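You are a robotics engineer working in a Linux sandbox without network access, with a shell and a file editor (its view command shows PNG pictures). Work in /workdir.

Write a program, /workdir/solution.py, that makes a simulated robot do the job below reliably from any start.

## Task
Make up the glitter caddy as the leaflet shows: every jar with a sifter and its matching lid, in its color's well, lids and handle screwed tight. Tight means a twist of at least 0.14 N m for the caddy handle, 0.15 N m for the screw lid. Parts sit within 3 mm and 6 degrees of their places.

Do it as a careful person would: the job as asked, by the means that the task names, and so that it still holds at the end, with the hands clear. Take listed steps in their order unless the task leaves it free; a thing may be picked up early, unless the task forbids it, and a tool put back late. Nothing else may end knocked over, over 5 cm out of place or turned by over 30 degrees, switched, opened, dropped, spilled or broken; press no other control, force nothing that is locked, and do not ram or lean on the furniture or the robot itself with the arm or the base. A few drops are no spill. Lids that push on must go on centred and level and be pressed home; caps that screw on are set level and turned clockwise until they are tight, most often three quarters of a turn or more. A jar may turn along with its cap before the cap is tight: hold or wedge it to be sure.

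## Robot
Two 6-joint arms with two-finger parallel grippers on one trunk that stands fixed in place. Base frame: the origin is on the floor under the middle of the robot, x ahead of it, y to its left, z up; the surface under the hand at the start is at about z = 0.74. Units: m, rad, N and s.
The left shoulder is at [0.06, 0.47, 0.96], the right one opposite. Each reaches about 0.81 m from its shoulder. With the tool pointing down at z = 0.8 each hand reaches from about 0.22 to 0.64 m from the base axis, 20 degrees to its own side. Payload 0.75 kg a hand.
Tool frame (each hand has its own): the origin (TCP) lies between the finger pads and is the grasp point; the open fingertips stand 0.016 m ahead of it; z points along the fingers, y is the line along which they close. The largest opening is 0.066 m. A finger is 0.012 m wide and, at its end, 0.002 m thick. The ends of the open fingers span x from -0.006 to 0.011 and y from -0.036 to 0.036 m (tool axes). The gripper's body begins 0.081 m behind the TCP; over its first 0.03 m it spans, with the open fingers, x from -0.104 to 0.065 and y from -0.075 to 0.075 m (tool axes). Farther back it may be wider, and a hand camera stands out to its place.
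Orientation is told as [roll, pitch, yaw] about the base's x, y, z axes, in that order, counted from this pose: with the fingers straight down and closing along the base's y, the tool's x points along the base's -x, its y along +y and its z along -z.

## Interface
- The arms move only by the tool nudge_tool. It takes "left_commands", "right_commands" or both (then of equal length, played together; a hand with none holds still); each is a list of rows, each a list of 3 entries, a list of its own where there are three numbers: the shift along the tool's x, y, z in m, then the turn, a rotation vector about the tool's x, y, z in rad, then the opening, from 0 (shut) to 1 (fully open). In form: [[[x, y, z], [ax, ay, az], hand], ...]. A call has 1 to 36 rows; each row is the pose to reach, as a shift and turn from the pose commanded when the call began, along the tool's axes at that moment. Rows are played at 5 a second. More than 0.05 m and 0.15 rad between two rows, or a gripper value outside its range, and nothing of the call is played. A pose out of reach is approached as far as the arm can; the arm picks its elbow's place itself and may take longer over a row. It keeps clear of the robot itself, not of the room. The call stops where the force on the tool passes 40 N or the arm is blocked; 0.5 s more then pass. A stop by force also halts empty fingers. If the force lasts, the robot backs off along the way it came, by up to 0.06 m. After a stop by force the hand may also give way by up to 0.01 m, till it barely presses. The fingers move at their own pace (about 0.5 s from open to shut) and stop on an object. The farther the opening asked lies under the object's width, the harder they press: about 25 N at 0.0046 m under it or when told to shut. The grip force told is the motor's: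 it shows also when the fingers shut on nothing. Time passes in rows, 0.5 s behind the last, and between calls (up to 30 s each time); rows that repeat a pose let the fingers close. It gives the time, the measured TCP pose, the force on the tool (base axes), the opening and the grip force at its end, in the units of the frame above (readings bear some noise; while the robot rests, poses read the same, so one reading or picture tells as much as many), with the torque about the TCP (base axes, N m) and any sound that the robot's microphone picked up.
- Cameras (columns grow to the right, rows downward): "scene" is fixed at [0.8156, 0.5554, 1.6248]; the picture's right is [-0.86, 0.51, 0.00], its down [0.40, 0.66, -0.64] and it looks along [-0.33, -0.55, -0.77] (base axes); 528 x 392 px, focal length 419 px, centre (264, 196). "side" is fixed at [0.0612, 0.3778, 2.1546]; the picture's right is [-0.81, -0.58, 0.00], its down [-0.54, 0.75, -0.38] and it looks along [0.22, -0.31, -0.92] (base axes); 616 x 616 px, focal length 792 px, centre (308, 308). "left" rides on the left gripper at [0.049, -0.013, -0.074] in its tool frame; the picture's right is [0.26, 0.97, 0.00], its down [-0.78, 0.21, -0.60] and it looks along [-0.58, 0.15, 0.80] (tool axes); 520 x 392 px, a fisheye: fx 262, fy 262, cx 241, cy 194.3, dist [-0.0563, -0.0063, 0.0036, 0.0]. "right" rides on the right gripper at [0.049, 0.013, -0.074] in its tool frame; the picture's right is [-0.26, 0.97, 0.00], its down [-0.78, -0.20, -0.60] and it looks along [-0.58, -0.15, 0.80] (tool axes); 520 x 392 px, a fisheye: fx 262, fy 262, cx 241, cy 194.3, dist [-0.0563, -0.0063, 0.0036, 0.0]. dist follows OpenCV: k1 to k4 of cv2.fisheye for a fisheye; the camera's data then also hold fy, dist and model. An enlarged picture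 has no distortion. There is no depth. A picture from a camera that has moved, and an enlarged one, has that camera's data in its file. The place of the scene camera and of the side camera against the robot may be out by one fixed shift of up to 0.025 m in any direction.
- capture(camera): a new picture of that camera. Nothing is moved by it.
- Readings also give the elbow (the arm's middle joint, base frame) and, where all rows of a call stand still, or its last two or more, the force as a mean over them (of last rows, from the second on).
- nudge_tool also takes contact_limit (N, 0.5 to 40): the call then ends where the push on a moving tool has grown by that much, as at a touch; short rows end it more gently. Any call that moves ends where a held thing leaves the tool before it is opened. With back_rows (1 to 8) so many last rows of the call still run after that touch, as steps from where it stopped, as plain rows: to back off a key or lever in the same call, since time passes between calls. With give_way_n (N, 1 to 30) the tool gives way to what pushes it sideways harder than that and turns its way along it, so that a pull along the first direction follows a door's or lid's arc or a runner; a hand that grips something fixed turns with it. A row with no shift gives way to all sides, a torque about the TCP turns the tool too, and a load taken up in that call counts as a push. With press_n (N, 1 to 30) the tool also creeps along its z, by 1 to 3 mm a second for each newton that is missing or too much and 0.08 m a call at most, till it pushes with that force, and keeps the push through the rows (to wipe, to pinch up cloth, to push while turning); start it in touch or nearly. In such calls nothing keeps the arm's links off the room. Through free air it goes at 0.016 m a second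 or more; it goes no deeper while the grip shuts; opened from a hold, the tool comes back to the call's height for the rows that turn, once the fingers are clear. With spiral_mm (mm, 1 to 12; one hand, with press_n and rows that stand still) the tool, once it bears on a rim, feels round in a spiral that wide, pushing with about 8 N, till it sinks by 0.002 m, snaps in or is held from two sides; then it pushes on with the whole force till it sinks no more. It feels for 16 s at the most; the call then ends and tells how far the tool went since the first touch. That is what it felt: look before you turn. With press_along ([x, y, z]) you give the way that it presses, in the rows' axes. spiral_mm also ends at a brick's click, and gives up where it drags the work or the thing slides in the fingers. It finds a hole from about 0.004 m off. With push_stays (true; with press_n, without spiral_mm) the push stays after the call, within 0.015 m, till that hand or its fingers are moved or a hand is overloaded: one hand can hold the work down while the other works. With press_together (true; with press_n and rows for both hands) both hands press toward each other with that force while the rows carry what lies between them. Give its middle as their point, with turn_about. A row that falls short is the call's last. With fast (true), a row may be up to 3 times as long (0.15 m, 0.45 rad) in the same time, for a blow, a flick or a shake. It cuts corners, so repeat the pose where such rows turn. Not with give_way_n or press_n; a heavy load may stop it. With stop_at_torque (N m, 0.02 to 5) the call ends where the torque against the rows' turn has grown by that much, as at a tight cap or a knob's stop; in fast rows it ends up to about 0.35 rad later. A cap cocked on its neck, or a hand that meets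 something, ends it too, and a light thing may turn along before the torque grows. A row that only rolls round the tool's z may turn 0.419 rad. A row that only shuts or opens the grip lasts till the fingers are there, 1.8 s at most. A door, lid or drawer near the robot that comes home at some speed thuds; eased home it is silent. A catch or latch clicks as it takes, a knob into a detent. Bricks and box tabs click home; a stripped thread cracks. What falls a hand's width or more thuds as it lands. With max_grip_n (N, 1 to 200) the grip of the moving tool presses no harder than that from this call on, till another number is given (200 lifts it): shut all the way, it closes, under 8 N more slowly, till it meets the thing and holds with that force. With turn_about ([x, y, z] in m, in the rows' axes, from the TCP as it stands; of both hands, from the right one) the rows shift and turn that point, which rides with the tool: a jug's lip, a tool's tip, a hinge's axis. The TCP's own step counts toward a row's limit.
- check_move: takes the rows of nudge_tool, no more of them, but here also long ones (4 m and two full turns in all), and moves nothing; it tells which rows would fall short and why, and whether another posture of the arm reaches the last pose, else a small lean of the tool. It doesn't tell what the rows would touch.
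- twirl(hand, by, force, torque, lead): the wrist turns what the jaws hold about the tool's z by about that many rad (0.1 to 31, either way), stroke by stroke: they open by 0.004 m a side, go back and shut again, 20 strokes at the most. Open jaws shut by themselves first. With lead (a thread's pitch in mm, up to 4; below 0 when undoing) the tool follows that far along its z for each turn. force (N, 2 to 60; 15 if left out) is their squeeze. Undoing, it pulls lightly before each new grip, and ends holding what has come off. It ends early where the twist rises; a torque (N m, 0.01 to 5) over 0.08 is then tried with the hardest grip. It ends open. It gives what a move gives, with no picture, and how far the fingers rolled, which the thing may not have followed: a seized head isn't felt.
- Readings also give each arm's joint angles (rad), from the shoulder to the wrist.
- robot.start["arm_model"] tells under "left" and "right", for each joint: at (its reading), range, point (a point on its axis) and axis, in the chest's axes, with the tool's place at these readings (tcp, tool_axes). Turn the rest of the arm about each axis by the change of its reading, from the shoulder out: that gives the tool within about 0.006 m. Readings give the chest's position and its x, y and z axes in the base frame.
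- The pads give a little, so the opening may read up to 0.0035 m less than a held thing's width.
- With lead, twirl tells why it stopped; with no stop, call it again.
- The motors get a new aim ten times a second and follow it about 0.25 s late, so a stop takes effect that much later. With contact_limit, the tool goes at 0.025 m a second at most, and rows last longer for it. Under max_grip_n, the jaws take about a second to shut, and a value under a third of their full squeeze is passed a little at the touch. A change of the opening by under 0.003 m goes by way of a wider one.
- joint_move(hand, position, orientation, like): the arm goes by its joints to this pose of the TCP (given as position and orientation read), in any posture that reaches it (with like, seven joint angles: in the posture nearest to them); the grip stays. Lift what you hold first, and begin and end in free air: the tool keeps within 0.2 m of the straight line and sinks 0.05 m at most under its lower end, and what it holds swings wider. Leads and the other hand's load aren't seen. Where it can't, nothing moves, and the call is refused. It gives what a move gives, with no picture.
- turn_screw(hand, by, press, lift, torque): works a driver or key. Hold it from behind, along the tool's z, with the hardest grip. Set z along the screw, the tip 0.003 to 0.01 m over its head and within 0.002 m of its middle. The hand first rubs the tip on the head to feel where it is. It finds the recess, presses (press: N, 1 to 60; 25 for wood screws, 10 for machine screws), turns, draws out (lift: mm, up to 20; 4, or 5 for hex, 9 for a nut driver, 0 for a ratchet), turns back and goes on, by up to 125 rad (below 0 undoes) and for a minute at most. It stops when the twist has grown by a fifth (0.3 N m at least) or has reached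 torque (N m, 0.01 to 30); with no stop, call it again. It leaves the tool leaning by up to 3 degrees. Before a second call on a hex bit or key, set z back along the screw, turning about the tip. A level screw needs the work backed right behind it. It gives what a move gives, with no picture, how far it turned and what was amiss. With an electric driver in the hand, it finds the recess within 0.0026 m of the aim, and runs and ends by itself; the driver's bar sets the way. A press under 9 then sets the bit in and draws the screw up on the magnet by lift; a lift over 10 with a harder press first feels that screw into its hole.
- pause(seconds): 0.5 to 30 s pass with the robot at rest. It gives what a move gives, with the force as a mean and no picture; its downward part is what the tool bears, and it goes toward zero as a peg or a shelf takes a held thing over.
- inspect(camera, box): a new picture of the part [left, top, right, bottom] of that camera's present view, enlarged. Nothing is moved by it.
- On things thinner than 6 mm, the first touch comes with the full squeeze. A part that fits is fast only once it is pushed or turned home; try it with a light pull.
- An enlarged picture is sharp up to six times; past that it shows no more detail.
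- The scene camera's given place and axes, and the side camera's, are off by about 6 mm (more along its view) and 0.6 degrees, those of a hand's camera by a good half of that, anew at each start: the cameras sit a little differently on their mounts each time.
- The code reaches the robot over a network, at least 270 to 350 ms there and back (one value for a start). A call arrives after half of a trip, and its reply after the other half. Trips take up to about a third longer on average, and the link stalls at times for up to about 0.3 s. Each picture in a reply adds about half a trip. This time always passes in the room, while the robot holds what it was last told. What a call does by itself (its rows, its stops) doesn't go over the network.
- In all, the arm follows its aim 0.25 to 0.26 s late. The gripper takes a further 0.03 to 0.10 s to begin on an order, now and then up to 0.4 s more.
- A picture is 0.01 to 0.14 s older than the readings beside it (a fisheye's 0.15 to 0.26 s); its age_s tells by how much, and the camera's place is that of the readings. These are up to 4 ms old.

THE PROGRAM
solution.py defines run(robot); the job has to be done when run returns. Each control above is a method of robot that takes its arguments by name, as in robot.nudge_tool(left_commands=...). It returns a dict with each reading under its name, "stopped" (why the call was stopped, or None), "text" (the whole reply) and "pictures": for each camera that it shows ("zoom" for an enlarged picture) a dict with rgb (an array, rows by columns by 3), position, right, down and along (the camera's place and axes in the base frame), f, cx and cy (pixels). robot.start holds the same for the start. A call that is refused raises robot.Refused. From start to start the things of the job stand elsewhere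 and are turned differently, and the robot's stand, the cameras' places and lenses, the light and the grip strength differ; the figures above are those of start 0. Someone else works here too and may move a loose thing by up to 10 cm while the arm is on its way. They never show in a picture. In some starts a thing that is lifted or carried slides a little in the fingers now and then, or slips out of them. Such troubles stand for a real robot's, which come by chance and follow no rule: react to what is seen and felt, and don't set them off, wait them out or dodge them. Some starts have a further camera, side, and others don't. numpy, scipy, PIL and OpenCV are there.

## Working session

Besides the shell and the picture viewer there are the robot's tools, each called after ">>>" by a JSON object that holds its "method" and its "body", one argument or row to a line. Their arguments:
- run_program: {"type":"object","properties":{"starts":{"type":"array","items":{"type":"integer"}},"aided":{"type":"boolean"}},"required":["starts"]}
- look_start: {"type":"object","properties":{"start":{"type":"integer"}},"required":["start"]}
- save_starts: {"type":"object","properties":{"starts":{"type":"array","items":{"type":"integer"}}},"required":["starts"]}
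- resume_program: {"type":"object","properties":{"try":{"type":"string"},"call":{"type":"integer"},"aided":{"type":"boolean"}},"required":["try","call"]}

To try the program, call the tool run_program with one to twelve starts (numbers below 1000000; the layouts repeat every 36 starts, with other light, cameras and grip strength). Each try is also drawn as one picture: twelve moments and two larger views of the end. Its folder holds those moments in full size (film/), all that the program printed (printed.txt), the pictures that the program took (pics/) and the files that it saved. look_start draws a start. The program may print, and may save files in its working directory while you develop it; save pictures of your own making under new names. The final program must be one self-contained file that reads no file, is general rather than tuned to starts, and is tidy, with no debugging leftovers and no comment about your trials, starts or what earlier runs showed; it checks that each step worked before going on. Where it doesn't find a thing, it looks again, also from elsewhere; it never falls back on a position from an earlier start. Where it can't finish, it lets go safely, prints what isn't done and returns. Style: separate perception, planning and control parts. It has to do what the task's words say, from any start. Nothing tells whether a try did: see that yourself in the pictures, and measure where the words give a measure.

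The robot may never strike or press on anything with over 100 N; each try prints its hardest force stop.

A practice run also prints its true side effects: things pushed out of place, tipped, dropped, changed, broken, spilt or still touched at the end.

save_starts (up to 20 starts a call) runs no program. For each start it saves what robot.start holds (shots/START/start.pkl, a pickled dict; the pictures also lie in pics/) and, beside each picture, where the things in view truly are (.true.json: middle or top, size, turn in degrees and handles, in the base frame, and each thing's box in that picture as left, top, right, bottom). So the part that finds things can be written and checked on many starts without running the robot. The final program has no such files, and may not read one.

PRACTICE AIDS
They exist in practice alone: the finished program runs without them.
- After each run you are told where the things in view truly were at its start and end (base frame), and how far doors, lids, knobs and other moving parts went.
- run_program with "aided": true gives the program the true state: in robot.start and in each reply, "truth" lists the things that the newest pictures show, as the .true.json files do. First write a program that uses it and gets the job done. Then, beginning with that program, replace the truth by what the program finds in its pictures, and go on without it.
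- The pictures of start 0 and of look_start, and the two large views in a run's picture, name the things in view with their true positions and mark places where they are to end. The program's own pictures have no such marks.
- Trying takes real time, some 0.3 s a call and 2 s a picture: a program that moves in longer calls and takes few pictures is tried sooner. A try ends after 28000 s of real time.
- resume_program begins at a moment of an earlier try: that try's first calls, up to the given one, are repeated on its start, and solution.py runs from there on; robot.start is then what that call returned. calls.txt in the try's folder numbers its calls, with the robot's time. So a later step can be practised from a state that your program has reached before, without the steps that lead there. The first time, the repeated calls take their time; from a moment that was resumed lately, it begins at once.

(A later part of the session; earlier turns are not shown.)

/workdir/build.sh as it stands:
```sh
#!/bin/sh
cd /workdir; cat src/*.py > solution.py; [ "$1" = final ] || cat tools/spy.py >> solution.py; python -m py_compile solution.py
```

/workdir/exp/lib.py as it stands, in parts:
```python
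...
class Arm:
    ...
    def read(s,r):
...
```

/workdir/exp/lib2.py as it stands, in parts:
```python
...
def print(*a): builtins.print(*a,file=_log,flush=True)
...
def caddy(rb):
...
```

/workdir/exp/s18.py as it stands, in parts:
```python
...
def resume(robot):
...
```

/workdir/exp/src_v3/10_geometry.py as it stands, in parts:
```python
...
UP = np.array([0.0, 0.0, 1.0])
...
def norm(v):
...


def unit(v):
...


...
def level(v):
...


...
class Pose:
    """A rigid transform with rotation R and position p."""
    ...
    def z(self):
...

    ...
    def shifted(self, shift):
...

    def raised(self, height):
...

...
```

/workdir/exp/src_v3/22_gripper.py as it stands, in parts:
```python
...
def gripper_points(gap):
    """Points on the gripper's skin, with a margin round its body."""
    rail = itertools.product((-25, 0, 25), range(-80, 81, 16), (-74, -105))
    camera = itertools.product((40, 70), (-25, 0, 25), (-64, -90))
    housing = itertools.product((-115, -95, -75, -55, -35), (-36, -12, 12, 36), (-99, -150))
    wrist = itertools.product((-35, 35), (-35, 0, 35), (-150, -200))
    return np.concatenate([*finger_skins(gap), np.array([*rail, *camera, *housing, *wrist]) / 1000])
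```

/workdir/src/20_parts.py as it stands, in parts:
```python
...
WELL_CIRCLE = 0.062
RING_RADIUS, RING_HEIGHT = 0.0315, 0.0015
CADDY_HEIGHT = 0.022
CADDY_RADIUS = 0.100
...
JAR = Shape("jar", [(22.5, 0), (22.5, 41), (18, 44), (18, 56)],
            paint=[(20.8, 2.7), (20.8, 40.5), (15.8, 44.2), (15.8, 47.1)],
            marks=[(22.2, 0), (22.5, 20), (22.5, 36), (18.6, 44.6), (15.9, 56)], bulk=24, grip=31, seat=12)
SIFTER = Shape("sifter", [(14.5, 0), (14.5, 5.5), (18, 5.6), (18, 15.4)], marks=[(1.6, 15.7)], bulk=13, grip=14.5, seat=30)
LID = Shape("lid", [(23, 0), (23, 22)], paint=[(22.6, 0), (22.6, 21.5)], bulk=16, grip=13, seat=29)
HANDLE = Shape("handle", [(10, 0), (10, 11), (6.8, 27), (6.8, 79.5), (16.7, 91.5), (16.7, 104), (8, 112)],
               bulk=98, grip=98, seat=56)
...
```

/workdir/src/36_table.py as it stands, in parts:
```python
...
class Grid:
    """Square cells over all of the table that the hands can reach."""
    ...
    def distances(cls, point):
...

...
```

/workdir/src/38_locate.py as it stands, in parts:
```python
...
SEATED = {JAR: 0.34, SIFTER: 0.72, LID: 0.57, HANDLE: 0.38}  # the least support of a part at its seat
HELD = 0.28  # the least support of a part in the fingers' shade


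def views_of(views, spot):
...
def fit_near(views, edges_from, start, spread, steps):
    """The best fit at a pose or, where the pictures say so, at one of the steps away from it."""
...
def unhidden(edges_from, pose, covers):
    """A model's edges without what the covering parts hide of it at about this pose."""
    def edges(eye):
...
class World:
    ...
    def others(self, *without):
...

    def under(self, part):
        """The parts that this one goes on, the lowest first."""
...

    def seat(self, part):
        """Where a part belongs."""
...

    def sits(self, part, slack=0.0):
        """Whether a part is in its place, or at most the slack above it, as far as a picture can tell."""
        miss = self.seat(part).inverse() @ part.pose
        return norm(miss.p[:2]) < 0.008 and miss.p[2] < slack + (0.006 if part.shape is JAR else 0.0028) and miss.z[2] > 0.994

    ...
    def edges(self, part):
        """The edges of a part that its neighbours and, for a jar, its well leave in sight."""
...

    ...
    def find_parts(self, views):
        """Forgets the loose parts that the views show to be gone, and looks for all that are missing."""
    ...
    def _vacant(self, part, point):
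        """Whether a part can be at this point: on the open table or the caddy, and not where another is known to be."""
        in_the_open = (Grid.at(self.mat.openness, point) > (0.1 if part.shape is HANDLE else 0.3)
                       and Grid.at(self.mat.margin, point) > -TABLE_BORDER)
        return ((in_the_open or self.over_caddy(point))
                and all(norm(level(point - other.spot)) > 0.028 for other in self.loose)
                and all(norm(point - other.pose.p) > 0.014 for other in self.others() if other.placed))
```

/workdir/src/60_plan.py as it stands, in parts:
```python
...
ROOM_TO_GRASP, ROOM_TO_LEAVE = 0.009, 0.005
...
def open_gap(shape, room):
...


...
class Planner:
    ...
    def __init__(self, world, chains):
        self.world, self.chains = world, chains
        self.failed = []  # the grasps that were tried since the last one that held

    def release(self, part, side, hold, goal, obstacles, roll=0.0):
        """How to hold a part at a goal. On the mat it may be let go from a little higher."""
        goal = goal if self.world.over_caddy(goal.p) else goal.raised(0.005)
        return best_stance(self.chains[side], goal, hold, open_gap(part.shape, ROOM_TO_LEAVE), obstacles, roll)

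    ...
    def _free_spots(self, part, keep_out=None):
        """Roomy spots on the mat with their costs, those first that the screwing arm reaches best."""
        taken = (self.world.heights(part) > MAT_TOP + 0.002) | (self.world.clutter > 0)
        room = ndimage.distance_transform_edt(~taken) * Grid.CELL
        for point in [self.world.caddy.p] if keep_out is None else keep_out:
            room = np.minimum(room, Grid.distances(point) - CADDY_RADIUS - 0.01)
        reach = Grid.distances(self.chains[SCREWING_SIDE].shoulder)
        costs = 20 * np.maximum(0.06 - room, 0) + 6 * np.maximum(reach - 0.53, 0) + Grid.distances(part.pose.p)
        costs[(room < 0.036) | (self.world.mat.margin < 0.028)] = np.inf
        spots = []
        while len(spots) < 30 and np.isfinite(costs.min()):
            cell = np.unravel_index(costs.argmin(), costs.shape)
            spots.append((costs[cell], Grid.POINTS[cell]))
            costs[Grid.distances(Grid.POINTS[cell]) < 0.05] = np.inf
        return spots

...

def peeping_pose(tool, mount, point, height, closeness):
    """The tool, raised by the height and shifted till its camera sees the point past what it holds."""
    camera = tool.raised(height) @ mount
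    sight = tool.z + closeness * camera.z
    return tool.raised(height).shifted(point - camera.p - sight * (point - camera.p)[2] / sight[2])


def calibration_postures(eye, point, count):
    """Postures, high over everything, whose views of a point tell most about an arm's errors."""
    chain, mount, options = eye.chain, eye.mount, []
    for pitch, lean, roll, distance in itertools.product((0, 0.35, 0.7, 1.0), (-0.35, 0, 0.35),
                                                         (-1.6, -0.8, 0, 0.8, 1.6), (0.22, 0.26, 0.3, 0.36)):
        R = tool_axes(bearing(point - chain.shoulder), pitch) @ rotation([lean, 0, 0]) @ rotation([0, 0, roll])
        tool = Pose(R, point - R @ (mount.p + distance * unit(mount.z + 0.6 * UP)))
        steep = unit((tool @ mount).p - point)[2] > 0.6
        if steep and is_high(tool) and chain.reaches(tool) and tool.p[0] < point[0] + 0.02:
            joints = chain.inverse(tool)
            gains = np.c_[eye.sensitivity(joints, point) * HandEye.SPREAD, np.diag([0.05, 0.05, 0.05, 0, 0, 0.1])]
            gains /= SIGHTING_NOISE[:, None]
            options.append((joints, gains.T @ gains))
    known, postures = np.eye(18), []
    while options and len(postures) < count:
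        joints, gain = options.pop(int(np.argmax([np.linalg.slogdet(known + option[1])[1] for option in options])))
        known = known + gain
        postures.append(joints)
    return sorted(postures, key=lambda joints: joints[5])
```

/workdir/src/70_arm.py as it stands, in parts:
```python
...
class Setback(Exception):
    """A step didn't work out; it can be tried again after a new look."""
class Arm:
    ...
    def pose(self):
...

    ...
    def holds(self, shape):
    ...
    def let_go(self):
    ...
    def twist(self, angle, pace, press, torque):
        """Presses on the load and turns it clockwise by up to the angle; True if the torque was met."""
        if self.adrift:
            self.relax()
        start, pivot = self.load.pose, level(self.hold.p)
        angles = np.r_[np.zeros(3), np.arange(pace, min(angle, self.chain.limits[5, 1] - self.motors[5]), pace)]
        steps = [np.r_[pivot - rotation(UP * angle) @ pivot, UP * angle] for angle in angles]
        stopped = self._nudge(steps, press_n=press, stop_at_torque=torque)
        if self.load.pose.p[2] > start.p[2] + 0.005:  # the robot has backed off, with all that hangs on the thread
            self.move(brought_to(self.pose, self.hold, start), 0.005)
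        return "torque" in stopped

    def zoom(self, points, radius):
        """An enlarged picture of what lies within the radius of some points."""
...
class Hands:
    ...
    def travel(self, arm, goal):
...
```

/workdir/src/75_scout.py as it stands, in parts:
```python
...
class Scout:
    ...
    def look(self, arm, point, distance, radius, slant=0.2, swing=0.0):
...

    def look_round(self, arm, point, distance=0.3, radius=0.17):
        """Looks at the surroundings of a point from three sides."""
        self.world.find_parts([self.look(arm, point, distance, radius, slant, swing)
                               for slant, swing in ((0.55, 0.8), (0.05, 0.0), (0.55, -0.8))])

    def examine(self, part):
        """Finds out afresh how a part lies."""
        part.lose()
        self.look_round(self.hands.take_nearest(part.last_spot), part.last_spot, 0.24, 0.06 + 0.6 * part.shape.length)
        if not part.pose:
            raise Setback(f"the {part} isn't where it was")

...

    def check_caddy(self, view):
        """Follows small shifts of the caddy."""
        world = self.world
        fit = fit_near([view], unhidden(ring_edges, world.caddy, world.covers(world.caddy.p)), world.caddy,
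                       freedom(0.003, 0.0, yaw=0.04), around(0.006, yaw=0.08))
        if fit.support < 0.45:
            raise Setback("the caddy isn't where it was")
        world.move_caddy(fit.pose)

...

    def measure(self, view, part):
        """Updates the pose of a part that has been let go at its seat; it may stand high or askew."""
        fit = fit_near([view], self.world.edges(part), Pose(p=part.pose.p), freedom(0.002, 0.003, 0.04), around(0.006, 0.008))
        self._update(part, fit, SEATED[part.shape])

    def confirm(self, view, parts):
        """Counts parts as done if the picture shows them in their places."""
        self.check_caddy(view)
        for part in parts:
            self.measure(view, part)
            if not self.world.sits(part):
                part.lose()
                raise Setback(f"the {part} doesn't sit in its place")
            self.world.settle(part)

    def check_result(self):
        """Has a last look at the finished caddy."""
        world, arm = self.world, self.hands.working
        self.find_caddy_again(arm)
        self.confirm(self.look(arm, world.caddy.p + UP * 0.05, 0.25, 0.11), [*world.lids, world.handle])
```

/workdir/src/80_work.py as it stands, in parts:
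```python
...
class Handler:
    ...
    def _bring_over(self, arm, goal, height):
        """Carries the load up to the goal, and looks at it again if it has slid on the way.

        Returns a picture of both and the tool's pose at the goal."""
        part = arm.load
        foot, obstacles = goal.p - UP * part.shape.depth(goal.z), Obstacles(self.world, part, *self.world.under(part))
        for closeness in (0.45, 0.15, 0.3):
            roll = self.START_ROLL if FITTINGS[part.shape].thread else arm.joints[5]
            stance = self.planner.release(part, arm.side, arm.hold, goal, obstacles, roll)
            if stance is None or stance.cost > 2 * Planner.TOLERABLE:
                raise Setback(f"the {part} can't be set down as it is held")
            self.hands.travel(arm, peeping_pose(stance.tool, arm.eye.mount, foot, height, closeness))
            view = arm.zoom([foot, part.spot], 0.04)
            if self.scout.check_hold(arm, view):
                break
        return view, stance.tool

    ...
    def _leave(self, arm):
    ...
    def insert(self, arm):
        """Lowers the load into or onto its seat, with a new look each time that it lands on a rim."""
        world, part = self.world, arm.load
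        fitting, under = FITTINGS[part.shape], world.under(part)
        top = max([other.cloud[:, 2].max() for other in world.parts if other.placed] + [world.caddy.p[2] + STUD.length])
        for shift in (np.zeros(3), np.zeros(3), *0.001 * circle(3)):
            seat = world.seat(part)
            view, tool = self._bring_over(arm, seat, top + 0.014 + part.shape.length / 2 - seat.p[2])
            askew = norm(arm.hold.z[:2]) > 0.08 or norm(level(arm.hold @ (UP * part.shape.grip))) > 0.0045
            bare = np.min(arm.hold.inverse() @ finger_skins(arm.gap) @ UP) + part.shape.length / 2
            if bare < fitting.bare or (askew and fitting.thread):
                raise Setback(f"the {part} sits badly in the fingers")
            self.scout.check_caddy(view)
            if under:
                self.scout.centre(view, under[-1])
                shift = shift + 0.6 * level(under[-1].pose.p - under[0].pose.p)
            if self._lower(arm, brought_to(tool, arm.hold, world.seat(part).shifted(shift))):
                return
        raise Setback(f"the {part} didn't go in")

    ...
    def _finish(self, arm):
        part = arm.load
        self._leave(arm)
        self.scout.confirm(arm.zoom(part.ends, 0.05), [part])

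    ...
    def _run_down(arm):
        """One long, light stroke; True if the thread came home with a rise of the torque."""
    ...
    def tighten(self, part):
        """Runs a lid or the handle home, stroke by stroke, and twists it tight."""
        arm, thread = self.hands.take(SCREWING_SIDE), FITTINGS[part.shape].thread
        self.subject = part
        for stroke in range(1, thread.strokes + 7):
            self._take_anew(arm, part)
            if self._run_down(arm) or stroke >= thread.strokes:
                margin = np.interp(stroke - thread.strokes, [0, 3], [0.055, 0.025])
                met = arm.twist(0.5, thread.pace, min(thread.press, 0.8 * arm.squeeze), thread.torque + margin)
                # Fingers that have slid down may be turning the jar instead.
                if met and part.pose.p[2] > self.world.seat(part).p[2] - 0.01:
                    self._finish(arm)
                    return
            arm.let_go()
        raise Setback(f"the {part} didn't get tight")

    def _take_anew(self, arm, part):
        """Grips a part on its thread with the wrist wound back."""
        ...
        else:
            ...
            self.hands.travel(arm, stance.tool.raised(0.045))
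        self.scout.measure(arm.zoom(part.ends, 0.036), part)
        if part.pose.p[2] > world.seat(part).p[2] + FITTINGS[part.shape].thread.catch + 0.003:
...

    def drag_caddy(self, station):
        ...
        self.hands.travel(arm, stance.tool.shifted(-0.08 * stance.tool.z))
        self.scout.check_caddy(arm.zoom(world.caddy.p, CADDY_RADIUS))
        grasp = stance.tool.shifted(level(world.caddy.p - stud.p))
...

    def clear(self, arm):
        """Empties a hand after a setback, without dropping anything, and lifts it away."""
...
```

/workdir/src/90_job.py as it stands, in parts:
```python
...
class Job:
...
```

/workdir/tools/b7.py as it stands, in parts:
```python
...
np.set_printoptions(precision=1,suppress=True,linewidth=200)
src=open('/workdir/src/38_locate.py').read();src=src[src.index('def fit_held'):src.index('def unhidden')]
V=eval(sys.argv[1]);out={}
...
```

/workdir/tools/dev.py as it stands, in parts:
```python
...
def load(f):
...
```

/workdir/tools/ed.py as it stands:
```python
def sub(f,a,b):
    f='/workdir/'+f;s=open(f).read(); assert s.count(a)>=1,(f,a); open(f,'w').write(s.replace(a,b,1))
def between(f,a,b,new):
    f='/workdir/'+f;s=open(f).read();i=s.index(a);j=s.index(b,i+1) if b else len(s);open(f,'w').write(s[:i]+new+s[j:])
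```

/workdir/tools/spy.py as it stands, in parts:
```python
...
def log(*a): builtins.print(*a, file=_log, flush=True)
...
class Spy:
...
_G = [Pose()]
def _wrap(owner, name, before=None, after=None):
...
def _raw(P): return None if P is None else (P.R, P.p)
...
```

```bash
cd /workdir
cat tools/pl.py | head -30; cat tools/twstat.py | head -20; python tools/twstat.py 034 | cut -c1-160 | head -40; python - <<'EOF'
import pickle,numpy as np
s=pickle.load(open('/workdir/shots/0/start.pkl','rb'));m=s['arm_model']['right'];print(np.linalg.norm(np.array(m['tcp'])-np.array(m['point'])[5]))
EOF
```

```text
exec(open('/workdir/tools/ev.py').read())
np.set_printoptions(precision=2,suppress=True,linewidth=200)
def planner_at(run,n):
    d=glob.glob('/workdir/runs/'+run)[0];E=events(run);e=[e for e in E if e['n']<=n][-1];v,W=state(e)
    maps=sorted(glob.glob(d+'/map*.pkl'),key=lambda f:int(os.path.basename(f)[3:-4]));M=pickle.load(open([f for f in maps if int(os.path.basename(f)[3:-4])<=n][-1],'rb'))
    W.clutter=np.float64(M['clutter']);m=Mat.__new__(Mat);m.margin=np.float64(M['margin']);m.openness=np.float64(M['openness']);m.corner=Grid.POINTS[m.margin>0].min(0);m.ground=np.where(m.margin>0,MAT_TOP,TABLE_TOP);W.mat=m
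    st=pickle.load(open('/workdir/shots/0/start.pkl','rb'))
    ch={s:Chain(st['arm_model'][s],np.round(st['chest position'],3)) for s in SIDES}
    for c in ch.values(): c.wall=m.corner[1]-TABLE_BORDER
    return W,Planner(W,ch),e
import re,glob,sys,numpy as np
def vec(s): return np.array([float(x) for x in s.split()])
for run in sorted(sum([glob.glob('/workdir/runs/%s_*'%r) for r in sys.argv[1:]],[])):
    try: L=open(run+'/log.txt').read().replace('np.float64(','').split('\n')
    except: continue
    out='';prev=None
    for l in L:
        if l.startswith(' inserted') and out[-1:]!='|': out+=' |'
        m=re.search(r' t\d+ \[(.*?)\]',l)
        if not l.startswith('  #') or not m: continue
        p=vec(m.group(1));q=re.search(r"'press': ([\d.]+)\)?, 'stop_': ([\d.]+)",l)
        if q:
            r=re.search(r'stopped in row (\d+).*(torque|force)',l);g=re.search(r'gap [\d.]+/(\d+)',l).group(1)
            if float(q.group(1))>5: out+=' [p%.0f g%s T%s %s dz%.0f dxy%.0f]'%(float(q.group(1)),g,q.group(2)[1:],'r'+r.group(1)+r.group(2)[0]*(r.group(2)=='force') if r else 'NO',(p-prev)[2],np.linalg.norm((p-prev)[:2]))
            else: out+=' s'+(r.group(1) if r else '')
        prev=p
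    print(run[14:],out)
034_start0  | s s [p19 g24 T.2 r13 dz-3 dxy4] | s s [p20 g25 T.2 NO dz-6 dxy8] s [p20 g22 T.2 NO dz-10 dxy7] s [p20 g24 T.18 r8 dz-0 dxy2] | s s [p20 g25 T.2 r7
034_start13  | s s [p18 g22 T.2 r11 dz-1 dxy4] | s s [p17 g21 T.2 NO dz-17 dxy7]
034_start33  | s s [p21 g33 T.2 r11 dz-0 dxy1] | s s [p21 g33 T.2 r11 dz-1 dxy2] | s s [p21 g33 T.2 r7 dz-1 dxy0] | s s [p21 g33 T.2 r10 dz-1 dxy4] | s s [p21 g
034_start5  | s s [p21 g33 T.2 NO dz-2 dxy7] s6 [p21 g33 T.2 r10 dz-1 dxy6] | s s [p21 g33 T.2 r8 dz-0 dxy3] | s s [p21 g29 T.2 NO dz-10 dxy7] s [p21 g32 T.2 NO
0.19972128078900359
```

```bash
cd /workdir && cp -r src exp/src_v4 && python - <<'EOF'
exec(open('tools/ed.py').read())
sub('src/20_parts.py','RING_RADIUS, RING_HEIGHT = 0.0315, 0.0015','RING_RADIUS, RING_HEIGHT = 0.0315, 0.0005')
sub('src/22_gripper.py','(-35, 0, 35), (-150, -200))','(-35, 0, 35), (-150, -195, -240))')
# vacancy
sub('src/38_locate.py','''                and all(norm(level(point - other.spot)) > 0.028 for other in self.loose)
                and all(norm(point - other.pose.p) > 0.014 for other in self.others() if other.placed))''',
'''                and all(norm(level(point - other.spot)) > 0.028 for other in self.loose)
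                and all(norm(point - other.pose.p) > 0.014 for other in self.others(*self.under(part)) if other.placed))''')
sub('src/38_locate.py','''        return norm(miss.p[:2]) < 0.008 and miss.p[2] < slack + (0.006 if part.shape is JAR else 0.0028) and miss.z[2] > 0.994''',
'''        return norm(miss.p[:2]) < 0.008 and miss.p[2] < slack + PROUD[part.shape] and miss.z[2] > 0.994''')
sub('src/38_locate.py','''HELD = 0.28  # the least support of a part in the fingers' shade
''','''HELD = 0.28  # the least support of a part in the fingers' shade
PROUD = {JAR: 0.006, SIFTER: 0.0028, LID: 0.0035, HANDLE: 0.0045}  # a part that seems higher over its seat isn't in it
''')
# peeping
between('src/60_plan.py','def peeping_pose','def calibration_postures','''def peeping_pose(eye, tool, point, closeness):
    """The tool, shifted a little so that its camera sees the point past what it holds."""
    camera = tool @ eye.mount
    sight = unit(tool.z + closeness * camera.z)
    shift = level(point - camera.p - sight * (point - camera.p)[2] / min(sight[2], -0.5))
    poses = [tool.shifted(unit(shift) * min(norm(shift), most)) for most in (0.06, 0.04, 0.02)]
    return next(filter(eye.chain.reaches, map(eye.chain.nearest, poses)), tool)


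''')
sub('src/60_plan.py','''        self.failed = []  # the grasps that were tried since the last one that held''','''        self.failed = []  # the stances that were tried since a part was last picked up''')
sub('src/60_plan.py','''open_gap(part.shape, ROOM_TO_LEAVE), obstacles, roll)''','''open_gap(part.shape, ROOM_TO_LEAVE), obstacles, roll, self.failed)''')
sub('src/60_plan.py','''        costs[(room < 0.036)''','''        costs += 0.1 * sum(Grid.distances(tool.p) < 0.08 for tool in self.failed)
        costs[(room < 0.036)''')
sub('src/80_work.py','''            self.hands.travel(arm, peeping_pose(stance.tool, arm.eye.mount, foot, height, closeness))
''','''            self.planner.failed.append(stance.tool)
            self.hands.travel(arm, peeping_pose(arm.eye, stance.tool.raised(height), foot, closeness))
            self.planner.failed.pop()
''')
# twist
sub('src/70_arm.py','angles = np.r_[np.zeros(3), np.arange','angles = np.r_[np.zeros(2), np.arange')
between('src/80_work.py','            if self._run_down(arm) or stroke >= thread.strokes:','        raise Setback(f"the {part} didn\'t get tight")','''            if not self._run_down(arm) and stroke < thread.strokes:
                arm.let_go()
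                continue
            margin = np.interp(stroke - thread.strokes, [0, 1, 4], [0.04, 0.025, 0.015])
            met = arm.twist(0.38, thread.pace, min(thread.press, 0.8 * arm.squeeze), thread.torque + margin)
            slid = part.pose.p[2] < self.world.seat(part).p[2] - 0.01  # then the fingers may be turning the jar instead
            if met and not slid:
                self._finish(arm)
                return
            self._leave(arm)
            part.pose = self.world.seat(part)
''')
sub('src/80_work.py','''        self.scout.confirm(arm.zoom(part.ends, 0.05), [part])''','''        part.pose = self.world.seat(part)
        self.scout.confirm([arm.zoom(part.ends, 0.05)], [part])''')
sub('src/80_work.py','self.scout.check_caddy(view)','self.scout.check_caddy([view])')
sub('src/80_work.py','self.scout.measure(arm.zoom(part.ends, 0.036), part)','self.scout.measure([arm.zoom(part.ends, 0.036)], part)')
sub('src/80_work.py','self.scout.check_caddy(arm.zoom(world.caddy.p, CADDY_RADIUS))','self.scout.check_caddy([arm.zoom(world.caddy.p, CADDY_RADIUS)])')
f='src/75_scout.py'
between(f,'    def look_round','    def examine','''    def _views_round(self, arm, point, distance, radius):
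        return [self.look(arm, point, distance, radius, slant, swing) for slant, swing in ((0.55, 0.8), (0.05, 0.0), (0.55, -0.8))]

    def look_round(self, arm, point, distance=0.3, radius=0.17):
        """Looks at the surroundings of a point from three sides."""
        self.world.find_parts(self._views_round(arm, point, distance, radius))

''')
sub(f,'def check_caddy(self, view):','def check_caddy(self, views):')
sub(f,'fit_near([view], unhidden(ring_edges, world.caddy, world.covers','fit_near(views, unhidden(ring_edges, world.caddy, world.covers')
sub(f,'def measure(self, view, part):','def measure(self, views, part):')
sub(f,'fit_near([view], self.world.edges(part), Pose(p=part.pose.p)','fit_near(views, self.world.edges(part), Pose(p=part.pose.p)')
sub(f,'''    def confirm(self, view, parts):
        """Counts parts as done if the picture shows them in their places."""
        self.check_caddy(view)
        for part in parts:
            self.measure(view, part)''','''    def confirm(self, views, parts):
        """Counts parts as done if the pictures show them in their places."""
        self.check_caddy(views)
        for part in parts:
            self.measure(views, part)''')
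sub(f,'self.confirm(self.look(arm, world.caddy.p + UP * 0.05, 0.25, 0.11), [*world.lids, world.handle])','self.confirm(self._views_round(arm, world.caddy.p + UP * 0.04, 0.27, 0.12), [*world.lids, world.handle])')
EOF
./build.sh; grep -n "SETBACK" runs/034_start{0,33,5,13}/log.txt | cut -c1-170 | awk -F: '{c[$1]++; if(c[$1]<=7) print}'
```

```text
runs/034_start0/log.txt:945:SETBACK #670 stopped in row 16 (right hand): the arm was blocked; the commanded pose is now the measured one sup 0.62 vis 0.78
runs/034_start0/log.txt:951:SETBACK #675 stopped in row 5 (right hand): the arm was blocked (forearm on something outside); the commanded pose is now the measured one sup
runs/034_start0/log.txt:957:SETBACK #680 stopped in row 5 (right hand): the arm was blocked (forearm on something outside); the commanded pose is now the measured one sup
runs/034_start0/log.txt:963:SETBACK #685 stopped in row 5 (right hand): the arm was blocked (forearm on something outside); the commanded pose is now the measured one sup
runs/034_start0/log.txt:969:SETBACK #690 stopped in row 5 (right hand): the arm was blocked (forearm on something outside); the commanded pose is now the measured one sup
runs/034_start0/log.txt:975:SETBACK #695 stopped in row 5 (right hand): the arm was blocked (forearm on something outside); the commanded pose is now the measured one sup
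runs/034_start0/log.txt:981:SETBACK #700 stopped in row 5 (right hand): the arm was blocked (forearm on something outside); the commanded pose is now the measured one sup
runs/034_start33/log.txt:122:SETBACK #77 the fingers missed the sifter sup 1.08 vis 1.00
runs/034_start33/log.txt:818:SETBACK #564 the lid for the purple well sits badly in the fingers sup 0.90 vis 0.51
runs/034_start33/log.txt:995:SETBACK #695 the handle isn't where it was sup 0.12 vis 0.48
runs/034_start33/log.txt:1088:SETBACK #767 stopped in row 16 (right hand): the force on the tool passed its limit at 40 N (the readings are from after the stop); the comm
runs/034_start33/log.txt:1094:SETBACK #772 stopped in row 5 (right hand): the arm was blocked; the commanded pose is now the measured one sup 0.77 vis 0.82
runs/034_start33/log.txt:1102:SETBACK #779 the handle slipped out of the fingers sup 0.76 vis 0.84
runs/034_start33/log.txt:1227:SETBACK #874 the lid for the pink well isn't where it was sup 0.16 vis 1.00
runs/034_start5/log.txt:210:SETBACK #142 the jar for the purple well isn't where it was sup -0.36 vis 1.00
runs/034_start5/log.txt:1063:SETBACK #759 the handle doesn't sit in its place sup 0.73 vis 1.00
runs/034_start5/log.txt:1122:SETBACK #792 the lid for the blue well isn't where it was sup 0.49 vis 1.00
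runs/034_start5/log.txt:1222:SETBACK #863 the lid for the blue well wasn't found sup 0.87 vis 1.00
runs/034_start5/log.txt:1327:SETBACK #935 the lid for the blue well wasn't found sup 0.86 vis 1.00
runs/034_start5/log.txt:1428:SETBACK #1006 the lid for the blue well wasn't found sup 0.87 vis 1.00
runs/034_start5/log.txt:1531:SETBACK #1078 the lid for the blue well wasn't found sup 0.86 vis 0.99
runs/034_start13/log.txt:523:SETBACK #356 the sifter for the gold well can't be set down as it is held sup 0.72 vis 0.66
runs/034_start13/log.txt:594:SETBACK #407 the sifter for the green well sits badly in the fingers sup 0.74 vis 0.65
runs/034_start13/log.txt:734:SETBACK #507 the lid for the pink well isn't where it was sup 0.34 vis 0.76
runs/034_start13/log.txt:841:SETBACK #579 the lid for the pink well wasn't found sup 0.84 vis 1.00
runs/034_start13/log.txt:956:SETBACK #656 the lid for the pink well isn't where it was sup 0.89 vis 1.00
runs/034_start13/log.txt:1074:SETBACK #734 the lid for the pink well isn't where it was sup 0.83 vis 1.00
runs/034_start13/log.txt:1192:SETBACK #812 the lid for the pink well isn't where it was sup 0.83 vis 1.00
```

```bash
cd /workdir && python - <<'EOF'
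exec(open('tools/ed.py').read())
between('tools/spy.py','_run = run',None,'''import os, zlib
_big = {}
class _P(pickle.Pickler):
    def persistent_id(s, o):
        if isinstance(o, Spy): return ('robot', '')
        if isinstance(o, Shape): return ('glob', o.name.upper())
        if isinstance(o, type) and globals().get(o.__name__) is o and o.__module__ == Pose.__module__: return ('glob', o.__name__)
        if isinstance(o, np.ndarray) and o.size > 50000:
            key = 'big%08x.npz' % zlib.crc32(o.tobytes())
            if not os.path.exists(key): np.savez_compressed(key, a=o)
            return ('big', key)
class _U(pickle.Unpickler):
    def persistent_load(s, k): return _spy if k[0] == 'robot' else globals()[k[1]] if k[0] == 'glob' else np.load(s.folder + '/' + k[1])['a']
def _checkpoint(j, subject, step, *a):
    log('STEP #%d' % _spy.n, step.__name__ if step.__name__ != 'g' else '', subject)
    with open('state%d.pkl' % _spy.n, 'wb') as f: _P(f).dump((j, _raw(_G[0])))
_wrap(Job, '_attempt', before=_checkpoint)
_sequence = Planner.sequence
def _kept(s):
    if not hasattr(s, 'kept'): s.kept = _sequence(s)
    return s.kept
Planner.sequence = _kept
_run = run
def run(robot):
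    global _spy, _job; _spy = Spy(robot); t = time.process_time()
    if robot.start.get('time_s', 1) > 0 or 'arm_model' not in robot.start:
        folder, n = open('/workdir/resume.txt').read().split()[:2]; folder = '/workdir/runs/' + folder
        u = _U(open('%s/state%s.pkl' % (folder, n), 'rb')); u.folder = folder; _job, G = u.load(); _G[0] = Pose(*G); _spy.n = int(n)
        Job.__init__ = lambda s, robot: setattr(s, '__dict__', _job.__dict__); _job.tries.clear()
    if os.path.exists('/workdir/inject.py'): exec(open('/workdir/inject.py').read(), globals())
    try: _run(_spy)
    except Exception: log(traceback.format_exc()); builtins.print(traceback.format_exc()[-500:])
    pickle.dump(_events, open('events.pkl', 'wb')); pickle.dump(_moves, open('moves.pkl', 'wb'))
    builtins.print('done %d/16, calls %d, pictures %d, cpu %.0f s, setbacks %d' % (sum(p.done for p in _job.world.parts), _spy.n, len(_events), time.process_time() - t, len(_setbacks)))
''')
EOF
./build.sh
```

```text
(no output)
```

>>> {"method": "run_program", "body": {
  "starts": [0,33,3,27],
  "aided": true
}}

```text
start 0: the program ran to its end; ended at 1349 s after 710 calls; force stops 0; side effects: none; picture: runs/042_start0/film.png
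truly, at the start (base frame, m): caddy base middle [0.536, -0.05, 0.765], turned -90.0 degrees; sifter middle [0.542, 0.376, 0.756], turned -60.0 degrees; sealed glitter jar middle [0.38, 0.257, 0.776], turned -104.0 degrees; sifter middle [0.409, 0.131, 0.756], turned 63.0 degrees; sealed glitter jar middle [0.479, 0.093, 0.776], turned 16.0 degrees; sifter middle [0.3, -0.011, 0.748], turned -166.0 degrees; sealed glitter jar middle [0.457, 0.228, 0.776], turned -31.0 degrees; sifter middle [0.442, -0.18, 0.756], turned 96.0 degrees; sealed glitter jar middle [0.369, 0.395, 0.773], turned -144.0 degrees; sifter middle [0.569, -0.425, 0.756], turned 164.0 degrees; sealed glitter jar middle [0.6, 0.135, 0.776], turned -2.0 degrees; caddy handle middle [0.697, -0.455, 0.794], turned 138.0 degrees; screw lid middle [0.33, -0.282, 0.758], turned -80.0 degrees; screw lid middle [0.476, -0.344, 0.759], turned -43.0 degrees; screw lid middle [0.411, -0.437, 0.759], turned -151.0 degrees; screw lid middle [0.337, -0.199, 0.759], turned 49.0 degrees
truly, at the end (base frame, m): caddy base middle [0.425, -0.122, 0.765], turned -92.0 degrees; sifter middle [0.44, -0.062, 0.812], turned 145.0 degrees; sealed glitter jar middle [0.481, -0.123, 0.782], turned -151.0 degrees; sifter middle [0.371, -0.083, 0.812], turned -73.0 degrees; sealed glitter jar middle [0.44, -0.062, 0.782], turned -94.0 degrees; sifter middle [0.369, -0.155, 0.812], turned 162.0 degrees; sealed glitter jar middle [0.37, -0.083, 0.782], turned -164.0 degrees; sifter middle [0.481, -0.123, 0.812], turned 79.0 degrees; sealed glitter jar middle [0.369, -0.156, 0.782], turned 29.0 degrees; sifter middle [0.436, -0.18, 0.812], turned 161.0 degrees; sealed glitter jar middle [0.437, -0.18, 0.782], turned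 -76.0 degrees; caddy handle middle [0.419, -0.122, 0.826], turned 35.0 degrees; screw lid middle [0.481, -0.123, 0.811], turned -102.0 degrees; screw lid middle [0.44, -0.062, 0.811], turned -54.0 degrees; screw lid middle [0.37, -0.083, 0.811], turned -156.0 degrees; screw lid middle [0.369, -0.156, 0.811], turned -128.0 degrees
done 16/16, calls 710, pictures 150, cpu 47 s, setbacks 1

start 33: the program ran to its end; ended at 1409 s after 728 calls; force stops 0; side effects: none; picture: runs/042_start33/film.png
truly, at the start (base frame, m): caddy base middle [0.486, 0.0, 0.765], turned -90.0 degrees; sifter middle [0.465, 0.129, 0.756], turned 89.0 degrees; sealed glitter jar middle [0.524, 0.409, 0.776], turned 58.0 degrees; sifter middle [0.449, -0.147, 0.756], turned 83.0 degrees; sealed glitter jar middle [0.467, 0.484, 0.768], turned -82.0 degrees; sifter middle [0.3, -0.298, 0.756], turned 132.0 degrees; sealed glitter jar middle [0.326, 0.444, 0.773], turned -131.0 degrees; sifter middle [0.278, -0.085, 0.753], turned -14.0 degrees; sealed glitter jar middle [0.473, 0.211, 0.776], turned 159.0 degrees; sifter middle [0.589, -0.157, 0.756], turned -129.0 degrees; sealed glitter jar middle [0.27, 0.278, 0.773], turned -79.0 degrees; caddy handle middle [0.647, -0.363, 0.794], turned -110.0 degrees; screw lid middle [0.347, -0.435, 0.758], turned -62.0 degrees; screw lid middle [0.585, -0.267, 0.759], turned 73.0 degrees; screw lid middle [0.327, -0.221, 0.759], turned -131.0 degrees; screw lid middle [0.536, -0.412, 0.759], turned -1.0 degrees
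truly, at the end (base frame, m): caddy base middle [0.384, -0.078, 0.765], turned -91.0 degrees; sifter middle [0.329, -0.039, 0.812], turned -25.0 degrees; sealed glitter jar middle [0.441, -0.077, 0.782], turned 153.0 degrees; sifter middle [0.329, -0.112, 0.812], turned -18.0 degrees; sealed glitter jar middle [0.399, -0.019, 0.782], turned 124.0 degrees; sifter middle [0.441, -0.076, 0.812], turned 51.0 degrees; sealed glitter jar middle [0.329, -0.039, 0.782], turned 43.0 degrees; sifter middle [0.399, -0.019, 0.812], turned -151.0 degrees; sealed glitter jar middle [0.329, -0.112, 0.782], turned 34.0 degrees; sifter middle [0.397, -0.135, 0.812], turned 152.0 degrees; sealed glitter jar middle [0.397, -0.135, 0.782], turned -74.0 degrees; caddy handle middle [0.378, -0.078, 0.826], turned 14.0 degrees; screw lid middle [0.441, -0.077, 0.811], turned -18.0 degrees; screw lid middle [0.399, -0.019, 0.811], turned 62.0 degrees; screw lid middle [0.329, -0.039, 0.811], turned -155.0 degrees; screw lid middle [0.329, -0.112, 0.811], turned -11.0 degrees
done 16/16, calls 728, pictures 157, cpu 86 s, setbacks 1

start 3: the program ran to its end; ended at 1287 s after 642 calls; force stops 0; side effects: none; picture: runs/042_start3/film.png
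truly, at the start (base frame, m): caddy base middle [0.486, 0.0, 0.765], turned -90.0 degrees; sifter middle [0.557, 0.223, 0.756], turned -4.0 degrees; sealed glitter jar middle [0.472, 0.137, 0.776], turned 79.0 degrees; sifter middle [0.289, 0.196, 0.756], turned -6.0 degrees; sealed glitter jar middle [0.431, 0.48, 0.762], turned 5.0 degrees; sifter middle [0.314, 0.268, 0.756], turned 109.0 degrees; sealed glitter jar middle [0.55, 0.161, 0.776], turned -166.0 degrees; sifter middle [0.555, -0.267, 0.756], turned -18.0 degrees; sealed glitter jar middle [0.542, 0.406, 0.776], turned -102.0 degrees; sifter middle [0.289, -0.141, 0.756], turned 45.0 degrees; sealed glitter jar middle [0.629, 0.26, 0.773], turned -7.0 degrees; caddy handle middle [0.596, -0.159, 0.804], turned 93.0 degrees; screw lid middle [0.605, -0.43, 0.756], turned 16.0 degrees; screw lid middle [0.423, -0.209, 0.759], turned -98.0 degrees; screw lid middle [0.434, -0.41, 0.759], turned 2.0 degrees; screw lid middle [0.474, -0.311, 0.759], turned 116.0 degrees
truly, at the end (base frame, m): caddy base middle [0.384, -0.075, 0.765], turned -91.0 degrees; sifter middle [0.326, -0.108, 0.812], turned -57.0 degrees; sealed glitter jar middle [0.44, -0.075, 0.782], turned -31.0 degrees; sifter middle [0.398, -0.015, 0.812], turned -66.0 degrees; sealed glitter jar middle [0.399, -0.015, 0.782], turned 20.0 degrees; sifter middle [0.33, -0.035, 0.812], turned -6.0 degrees; sealed glitter jar middle [0.329, -0.036, 0.782], turned 65.0 degrees; sifter middle [0.396, -0.132, 0.812], turned -102.0 degrees; sealed glitter jar middle [0.327, -0.109, 0.782], turned -179.0 degrees; sifter middle [0.44, -0.075, 0.812], turned -65.0 degrees; sealed glitter jar middle [0.397, -0.133, 0.782], turned -150.0 degrees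; caddy handle middle [0.378, -0.075, 0.826], turned 28.0 degrees; screw lid middle [0.44, -0.075, 0.811], turned 22.0 degrees; screw lid middle [0.399, -0.015, 0.811], turned 166.0 degrees; screw lid middle [0.329, -0.036, 0.811], turned 2.0 degrees; screw lid middle [0.327, -0.109, 0.811], turned -178.0 degrees
done 16/16, calls 642, pictures 140, cpu 56 s, setbacks 0

start 27: the program ran to its end; ended at 946 s after 384 calls; force stops 0; side effects: none; picture: runs/042_start27/film.png
truly, at the start (base frame, m): caddy base middle [0.481, -0.06, 0.765], turned 94.0 degrees; sifter middle [0.487, 0.301, 0.756], turned 90.0 degrees; sealed glitter jar middle [0.291, 0.34, 0.776], turned 8.0 degrees; sifter middle [0.436, 0.224, 0.756], turned -32.0 degrees; sealed glitter jar middle [0.27, 0.167, 0.773], turned -58.0 degrees; sifter middle [0.572, -0.214, 0.756], turned 42.0 degrees; sealed glitter jar middle [0.358, 0.233, 0.776], turned 49.0 degrees; sifter middle [0.293, 0.099, 0.756], turned -16.0 degrees; sealed glitter jar middle [0.418, 0.449, 0.772], turned 53.0 degrees; sifter middle [0.328, -0.228, 0.756], turned -171.0 degrees; sealed glitter jar middle [0.562, 0.098, 0.776], turned 106.0 degrees; caddy handle middle [0.298, -0.361, 0.804], turned 108.0 degrees; screw lid middle [0.421, -0.443, 0.756], turned -148.0 degrees; screw lid middle [0.489, -0.276, 0.759], turned -114.0 degrees; screw lid middle [0.652, -0.294, 0.751], turned 143.0 degrees; screw lid middle [0.295, -0.149, 0.759], turned -109.0 degrees
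truly, at the end (base frame, m): caddy base middle [0.378, -0.077, 0.765], turned 88.0 degrees; sifter middle [0.487, 0.301, 0.756], turned 90.0 degrees; sealed glitter jar middle [0.322, -0.075, 0.782], turned -22.0 degrees; sifter middle [0.436, 0.224, 0.756], turned -32.0 degrees; sealed glitter jar middle [0.364, -0.137, 0.782], turned 82.0 degrees; sifter middle [0.513, -0.19, 0.756], turned 41.0 degrees; sealed glitter jar middle [0.433, -0.117, 0.782], turned -100.0 degrees; sifter middle [0.293, 0.099, 0.756], turned -16.0 degrees; sealed glitter jar middle [0.436, -0.042, 0.782], turned 29.0 degrees; sifter middle [0.328, -0.228, 0.756], turned -171.0 degrees; sealed glitter jar middle [0.367, -0.019, 0.782], turned 80.0 degrees; caddy handle middle [0.298, -0.361, 0.804], turned 108.0 degrees; screw lid middle [0.421, -0.443, 0.756], turned -148.0 degrees; screw lid middle [0.489, -0.276, 0.759], turned -114.0 degrees; screw lid middle [0.652, -0.294, 0.751], turned 143.0 degrees; screw lid middle [0.408, -0.244, 0.759], turned 11.0 degrees
Stopped: too many tries with the jar for the green well. Not done: lid for the pink well, lid for the gold well, lid for the green well, lid for the blue well, lid for the purple well, jar for the green well, sifter for the blue well, sifter for the green well, sifter for the pink well, sifter for the gold well, sifter for the purple well, handle
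done 4/16, calls 384, pictures 130, cpu 274 s, setbacks 11
```

```bash
cd /workdir; python tools/twstat.py 042 | cut -c1-420; grep -n "SETBACK" runs/042_start{0,33,27}/log.txt | cut -c1-150 | head -8; n=$(grep -n "SETBACK" runs/042_start27/log.txt | head -2 | tail -1 | cut -d: -f1); sed -n "$((n-14)),$((n+60))p" runs/042_start27/log.txt | grep -v "nudge" | cut -c1-190
```

```text
042_start0  | s s [p20 g25 T.19 r6 dz-1 dxy2] | s s [p20 g22 T.19 NO dz-8 dxy4] s [p20 g25 T.18 r6 dz-2 dxy3] | s s [p20 g25 T.19 r11 dz-1 dxy3] | s s [p20 g24 T.19 NO dz-9 dxy5] s [p20 g23 T.18 r9 dz-3 dxy3] | s s [p20 g25 T.19 NO dz-10 dxy4] s [p20 g25 T.18 r6 dz-1 dxy2] | s s s s33 [p8 g25 T.18 r6 dz0 dxy0]
042_start27  |
042_start3  | s s [p21 g31 T.19 r12 dz-0 dxy4] | s s [p21 g34 T.19 r6 dz0 dxy1] | s s [p21 g33 T.19 r8 dz-0 dxy2] | s s [p21 g31 T.19 r11 dz-2 dxy2] | s s [p21 g31 T.19 NO dz-6 dxy4] s [p21 g33 T.18 r5 dz0 dxy1] | s s s s33 [p8 g33 T.18 r7 dz-0 dxy0]
042_start33  | s s [p21 g33 T.19 r6 dz-0 dxy2] | s s [p21 g32 T.19 r10 dz-1 dxy4] | s s [p21 g32 T.19 r10 dz-1 dxy3] | s s [p21 g31 T.19 r11 dz-1 dxy2] | s s [p21 g30 T.19 r9 dz-4 dxy4] | s s s s33 [p8 g33 T.18 r9 dz-0 dxy0]
runs/042_start0/log.txt:552:SETBACK #360 the sifter for the green well sits badly in the fingers sup 0.85 vis 0.64
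runs/042_start33/log.txt:470:SETBACK #311 the jar for the blue well isn't where it was sup 0.84 vis 0.71
runs/042_start27/log.txt:243:SETBACK #157 the jar for the blue well isn't where it was sup -0.21 vis 1.00
runs/042_start27/log.txt:375:SETBACK #241 the jar for the green well isn't where it was sup 0.83 vis 0.67
runs/042_start27/log.txt:416:SETBACK #264 the jar for the green well isn't where it was sup 0.81 vis 0.97
runs/042_start27/log.txt:445:SETBACK #278 the jar for the green well isn't where it was sup 0.81 vis 0.97
runs/042_start27/log.txt:468:SETBACK #292 the jar for the green well isn't where it was sup 0.81 vis 0.97
runs/042_start27/log.txt:532:SETBACK #327 the jar for the green well isn't where it was sup 0.81 vis 0.97
  #233 zoom ['pick', 'spot']
 spot sup 1.12 vis 0.74 [ 569.6 -216.9  752.3] ax[0.2 0.4] TRUE d[0.3 1.3 3.7] tilt 0 yaw 42.0
 lined [-0.2  0.8  8.4]
  #239 zoom ['pick', 'check_hold']
 hold sup 0.94 vis 0.67 grip pt [-0.1 -0.1  8.1] ax [-1.3  0.1] [ 566.4 -218.7  808.1] ax[ 0.2 -0.7] TRUE d[-0.4  1.1  4.9] tilt 0 yaw 41.0
  #241 zoom ['insert', '_bring_over']
 hold sup 0.99 vis 0.68 grip pt [-0.2  0.   7.9] ax [-0.2 -0. ] [438.3 -88.2 830.8] ax[-0.2  1. ] TRUE d[-0.2  0.7  3.2] tilt 1 yaw 57.0
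 caddy sup 0.83 vis 0.67 step [0.6 0.3 0.  0. ] TRUE d[ 0.1 -1.   3.4  0.3]
SETBACK #241 the jar for the green well isn't where it was sup 0.83 vis 0.67
STEP #241 _recover sifter for the green well
  #243 zoom ['clear', 'check_hold']
 hold sup 1.06 vis 0.60 grip pt [0.  0.1 7.6] ax [-0.1 -0.1] [437.3 -90.7 847.5] ax[0.5 1.7] TRUE d[-1.2  1.3  3.5] tilt 2 yaw 56.0
  #245 zoom ['put_down', '_bring_over']
 hold sup 0.96 vis 0.52 grip pt [-0.3 -0.   7.9] ax [0.6 0.1] [ 523.4 -171.1  800.5] ax[0.2 0.8] TRUE d[-0.4  0.6  4.5] tilt 0 yaw 41.0
  #250 zoom ['put_down', 'spot']
 spot sup 1.04 vis 0.74 [ 510.2 -193.5  754.1] ax[0.4 0.6] TRUE d[0.7 2.  1.9] tilt 0 yaw 41.0
  #252 zoom ['find_caddy_again', 'look']
 caddy sup 0.81 vis 0.97 step [-0.6 -0.5  0.   0.1] TRUE d[ 0.7 -0.5  3.4  0.1]
  #254 zoom ['_views_round', 'look']
  #256 zoom ['_views_round', 'look']
  #258 zoom ['_views_round', 'look']
  # loose green jar 1.03 vis 0.6 [ 626.3 -280.1  773.6] ax[-5.9  3.8  7.1]
  # loose green jar 0.61 vis 0.8 [642.9 334.6 774.9] ax[-5.5 -6.   5.7]
  # loose green jar 0.44 vis 0.8 [632.4 247.3 774.9] ax[ 17.8 -22.5]
  # loose green jar 0.38 vis 2.9 [ 422.2 -120.6  776.8] ax[-9.1 -4.1  0.3]
  # loose green jar 0.37 vis 2.9 [ 422.  -120.5  776.8] ax[-9.2 -4.   0.2]
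  # loose green jar 0.39 vis 2.9 [ 423.3 -123.3  776.9] ax[-7.5 -6.6  0.3]
ROUND green jar [ 423.3 -123.3  776.9] ax[-7.5 -6.6  0.3] TRUE d[7.7 4.8 5.1] tilt 0 yaw -100.0
STEP #258 transfer jar for the green well
  #260 zoom ['_views_round', 'look']
  #262 zoom ['_views_round', 'look']
  #264 zoom ['_views_round', 'look']
  # loose green jar 0.34 vis 2.9 [ 422.9 -122.8  777.4] ax[-7.6 -6.5  0.6]
  # loose green jar 0.34 vis 2.9 [ 423.  -122.8  777.3] ax[-7.6 -6.5  0.5]
  # loose green jar 0.35 vis 2.9 [ 422.9 -122.8  777.3] ax[-7.6 -6.5  0.6]
ROUND green jar None 
SETBACK #264 the jar for the green well isn't where it was sup 0.81 vis 0.97
STEP #264 _recover jar for the green well
  #266 zoom ['find_caddy_again', 'look']
 caddy sup 0.81 vis 0.97 step [-0.1  0.   0.   0. ] TRUE d[ 0.8 -0.6  3.4  0.1]
  #268 zoom ['_views_round', 'look']
  #270 zoom ['_views_round', 'look']
  #272 zoom ['_views_round', 'look']
  # loose green jar 0.81 vis 1.9 [ 627.5 -280.7  773.4] ax[-5.6  4.4  7. ]
  # loose green jar 0.70 vis 0.8 [642.3 324.  775. ] ax[-6.  -6.4  4.8]
  # loose green jar 0.46 vis 0.8 [632.7 247.3 774.3] ax[ 2.8 -5.8  7.6]
  # loose green jar 0.46 vis 3.0 [ 423.8 -123.   776.1] ax[-6.2 -7.8  0.7]
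  # loose green jar 0.45 vis 3.0 [ 423.8 -123.3  776.3] ax[-6.1 -7.9  0.6]
  # loose green jar 0.46 vis 3.0 [ 423.9 -123.4  776.4] ax[-6.  -8.   0.6]
ROUND green jar [ 423.8 -123.   776.1] ax[-6.2 -7.8  0.7] TRUE d[7.2 4.5 5.9] tilt 0 yaw -100.0
STEP #272 transfer jar for the green well
```

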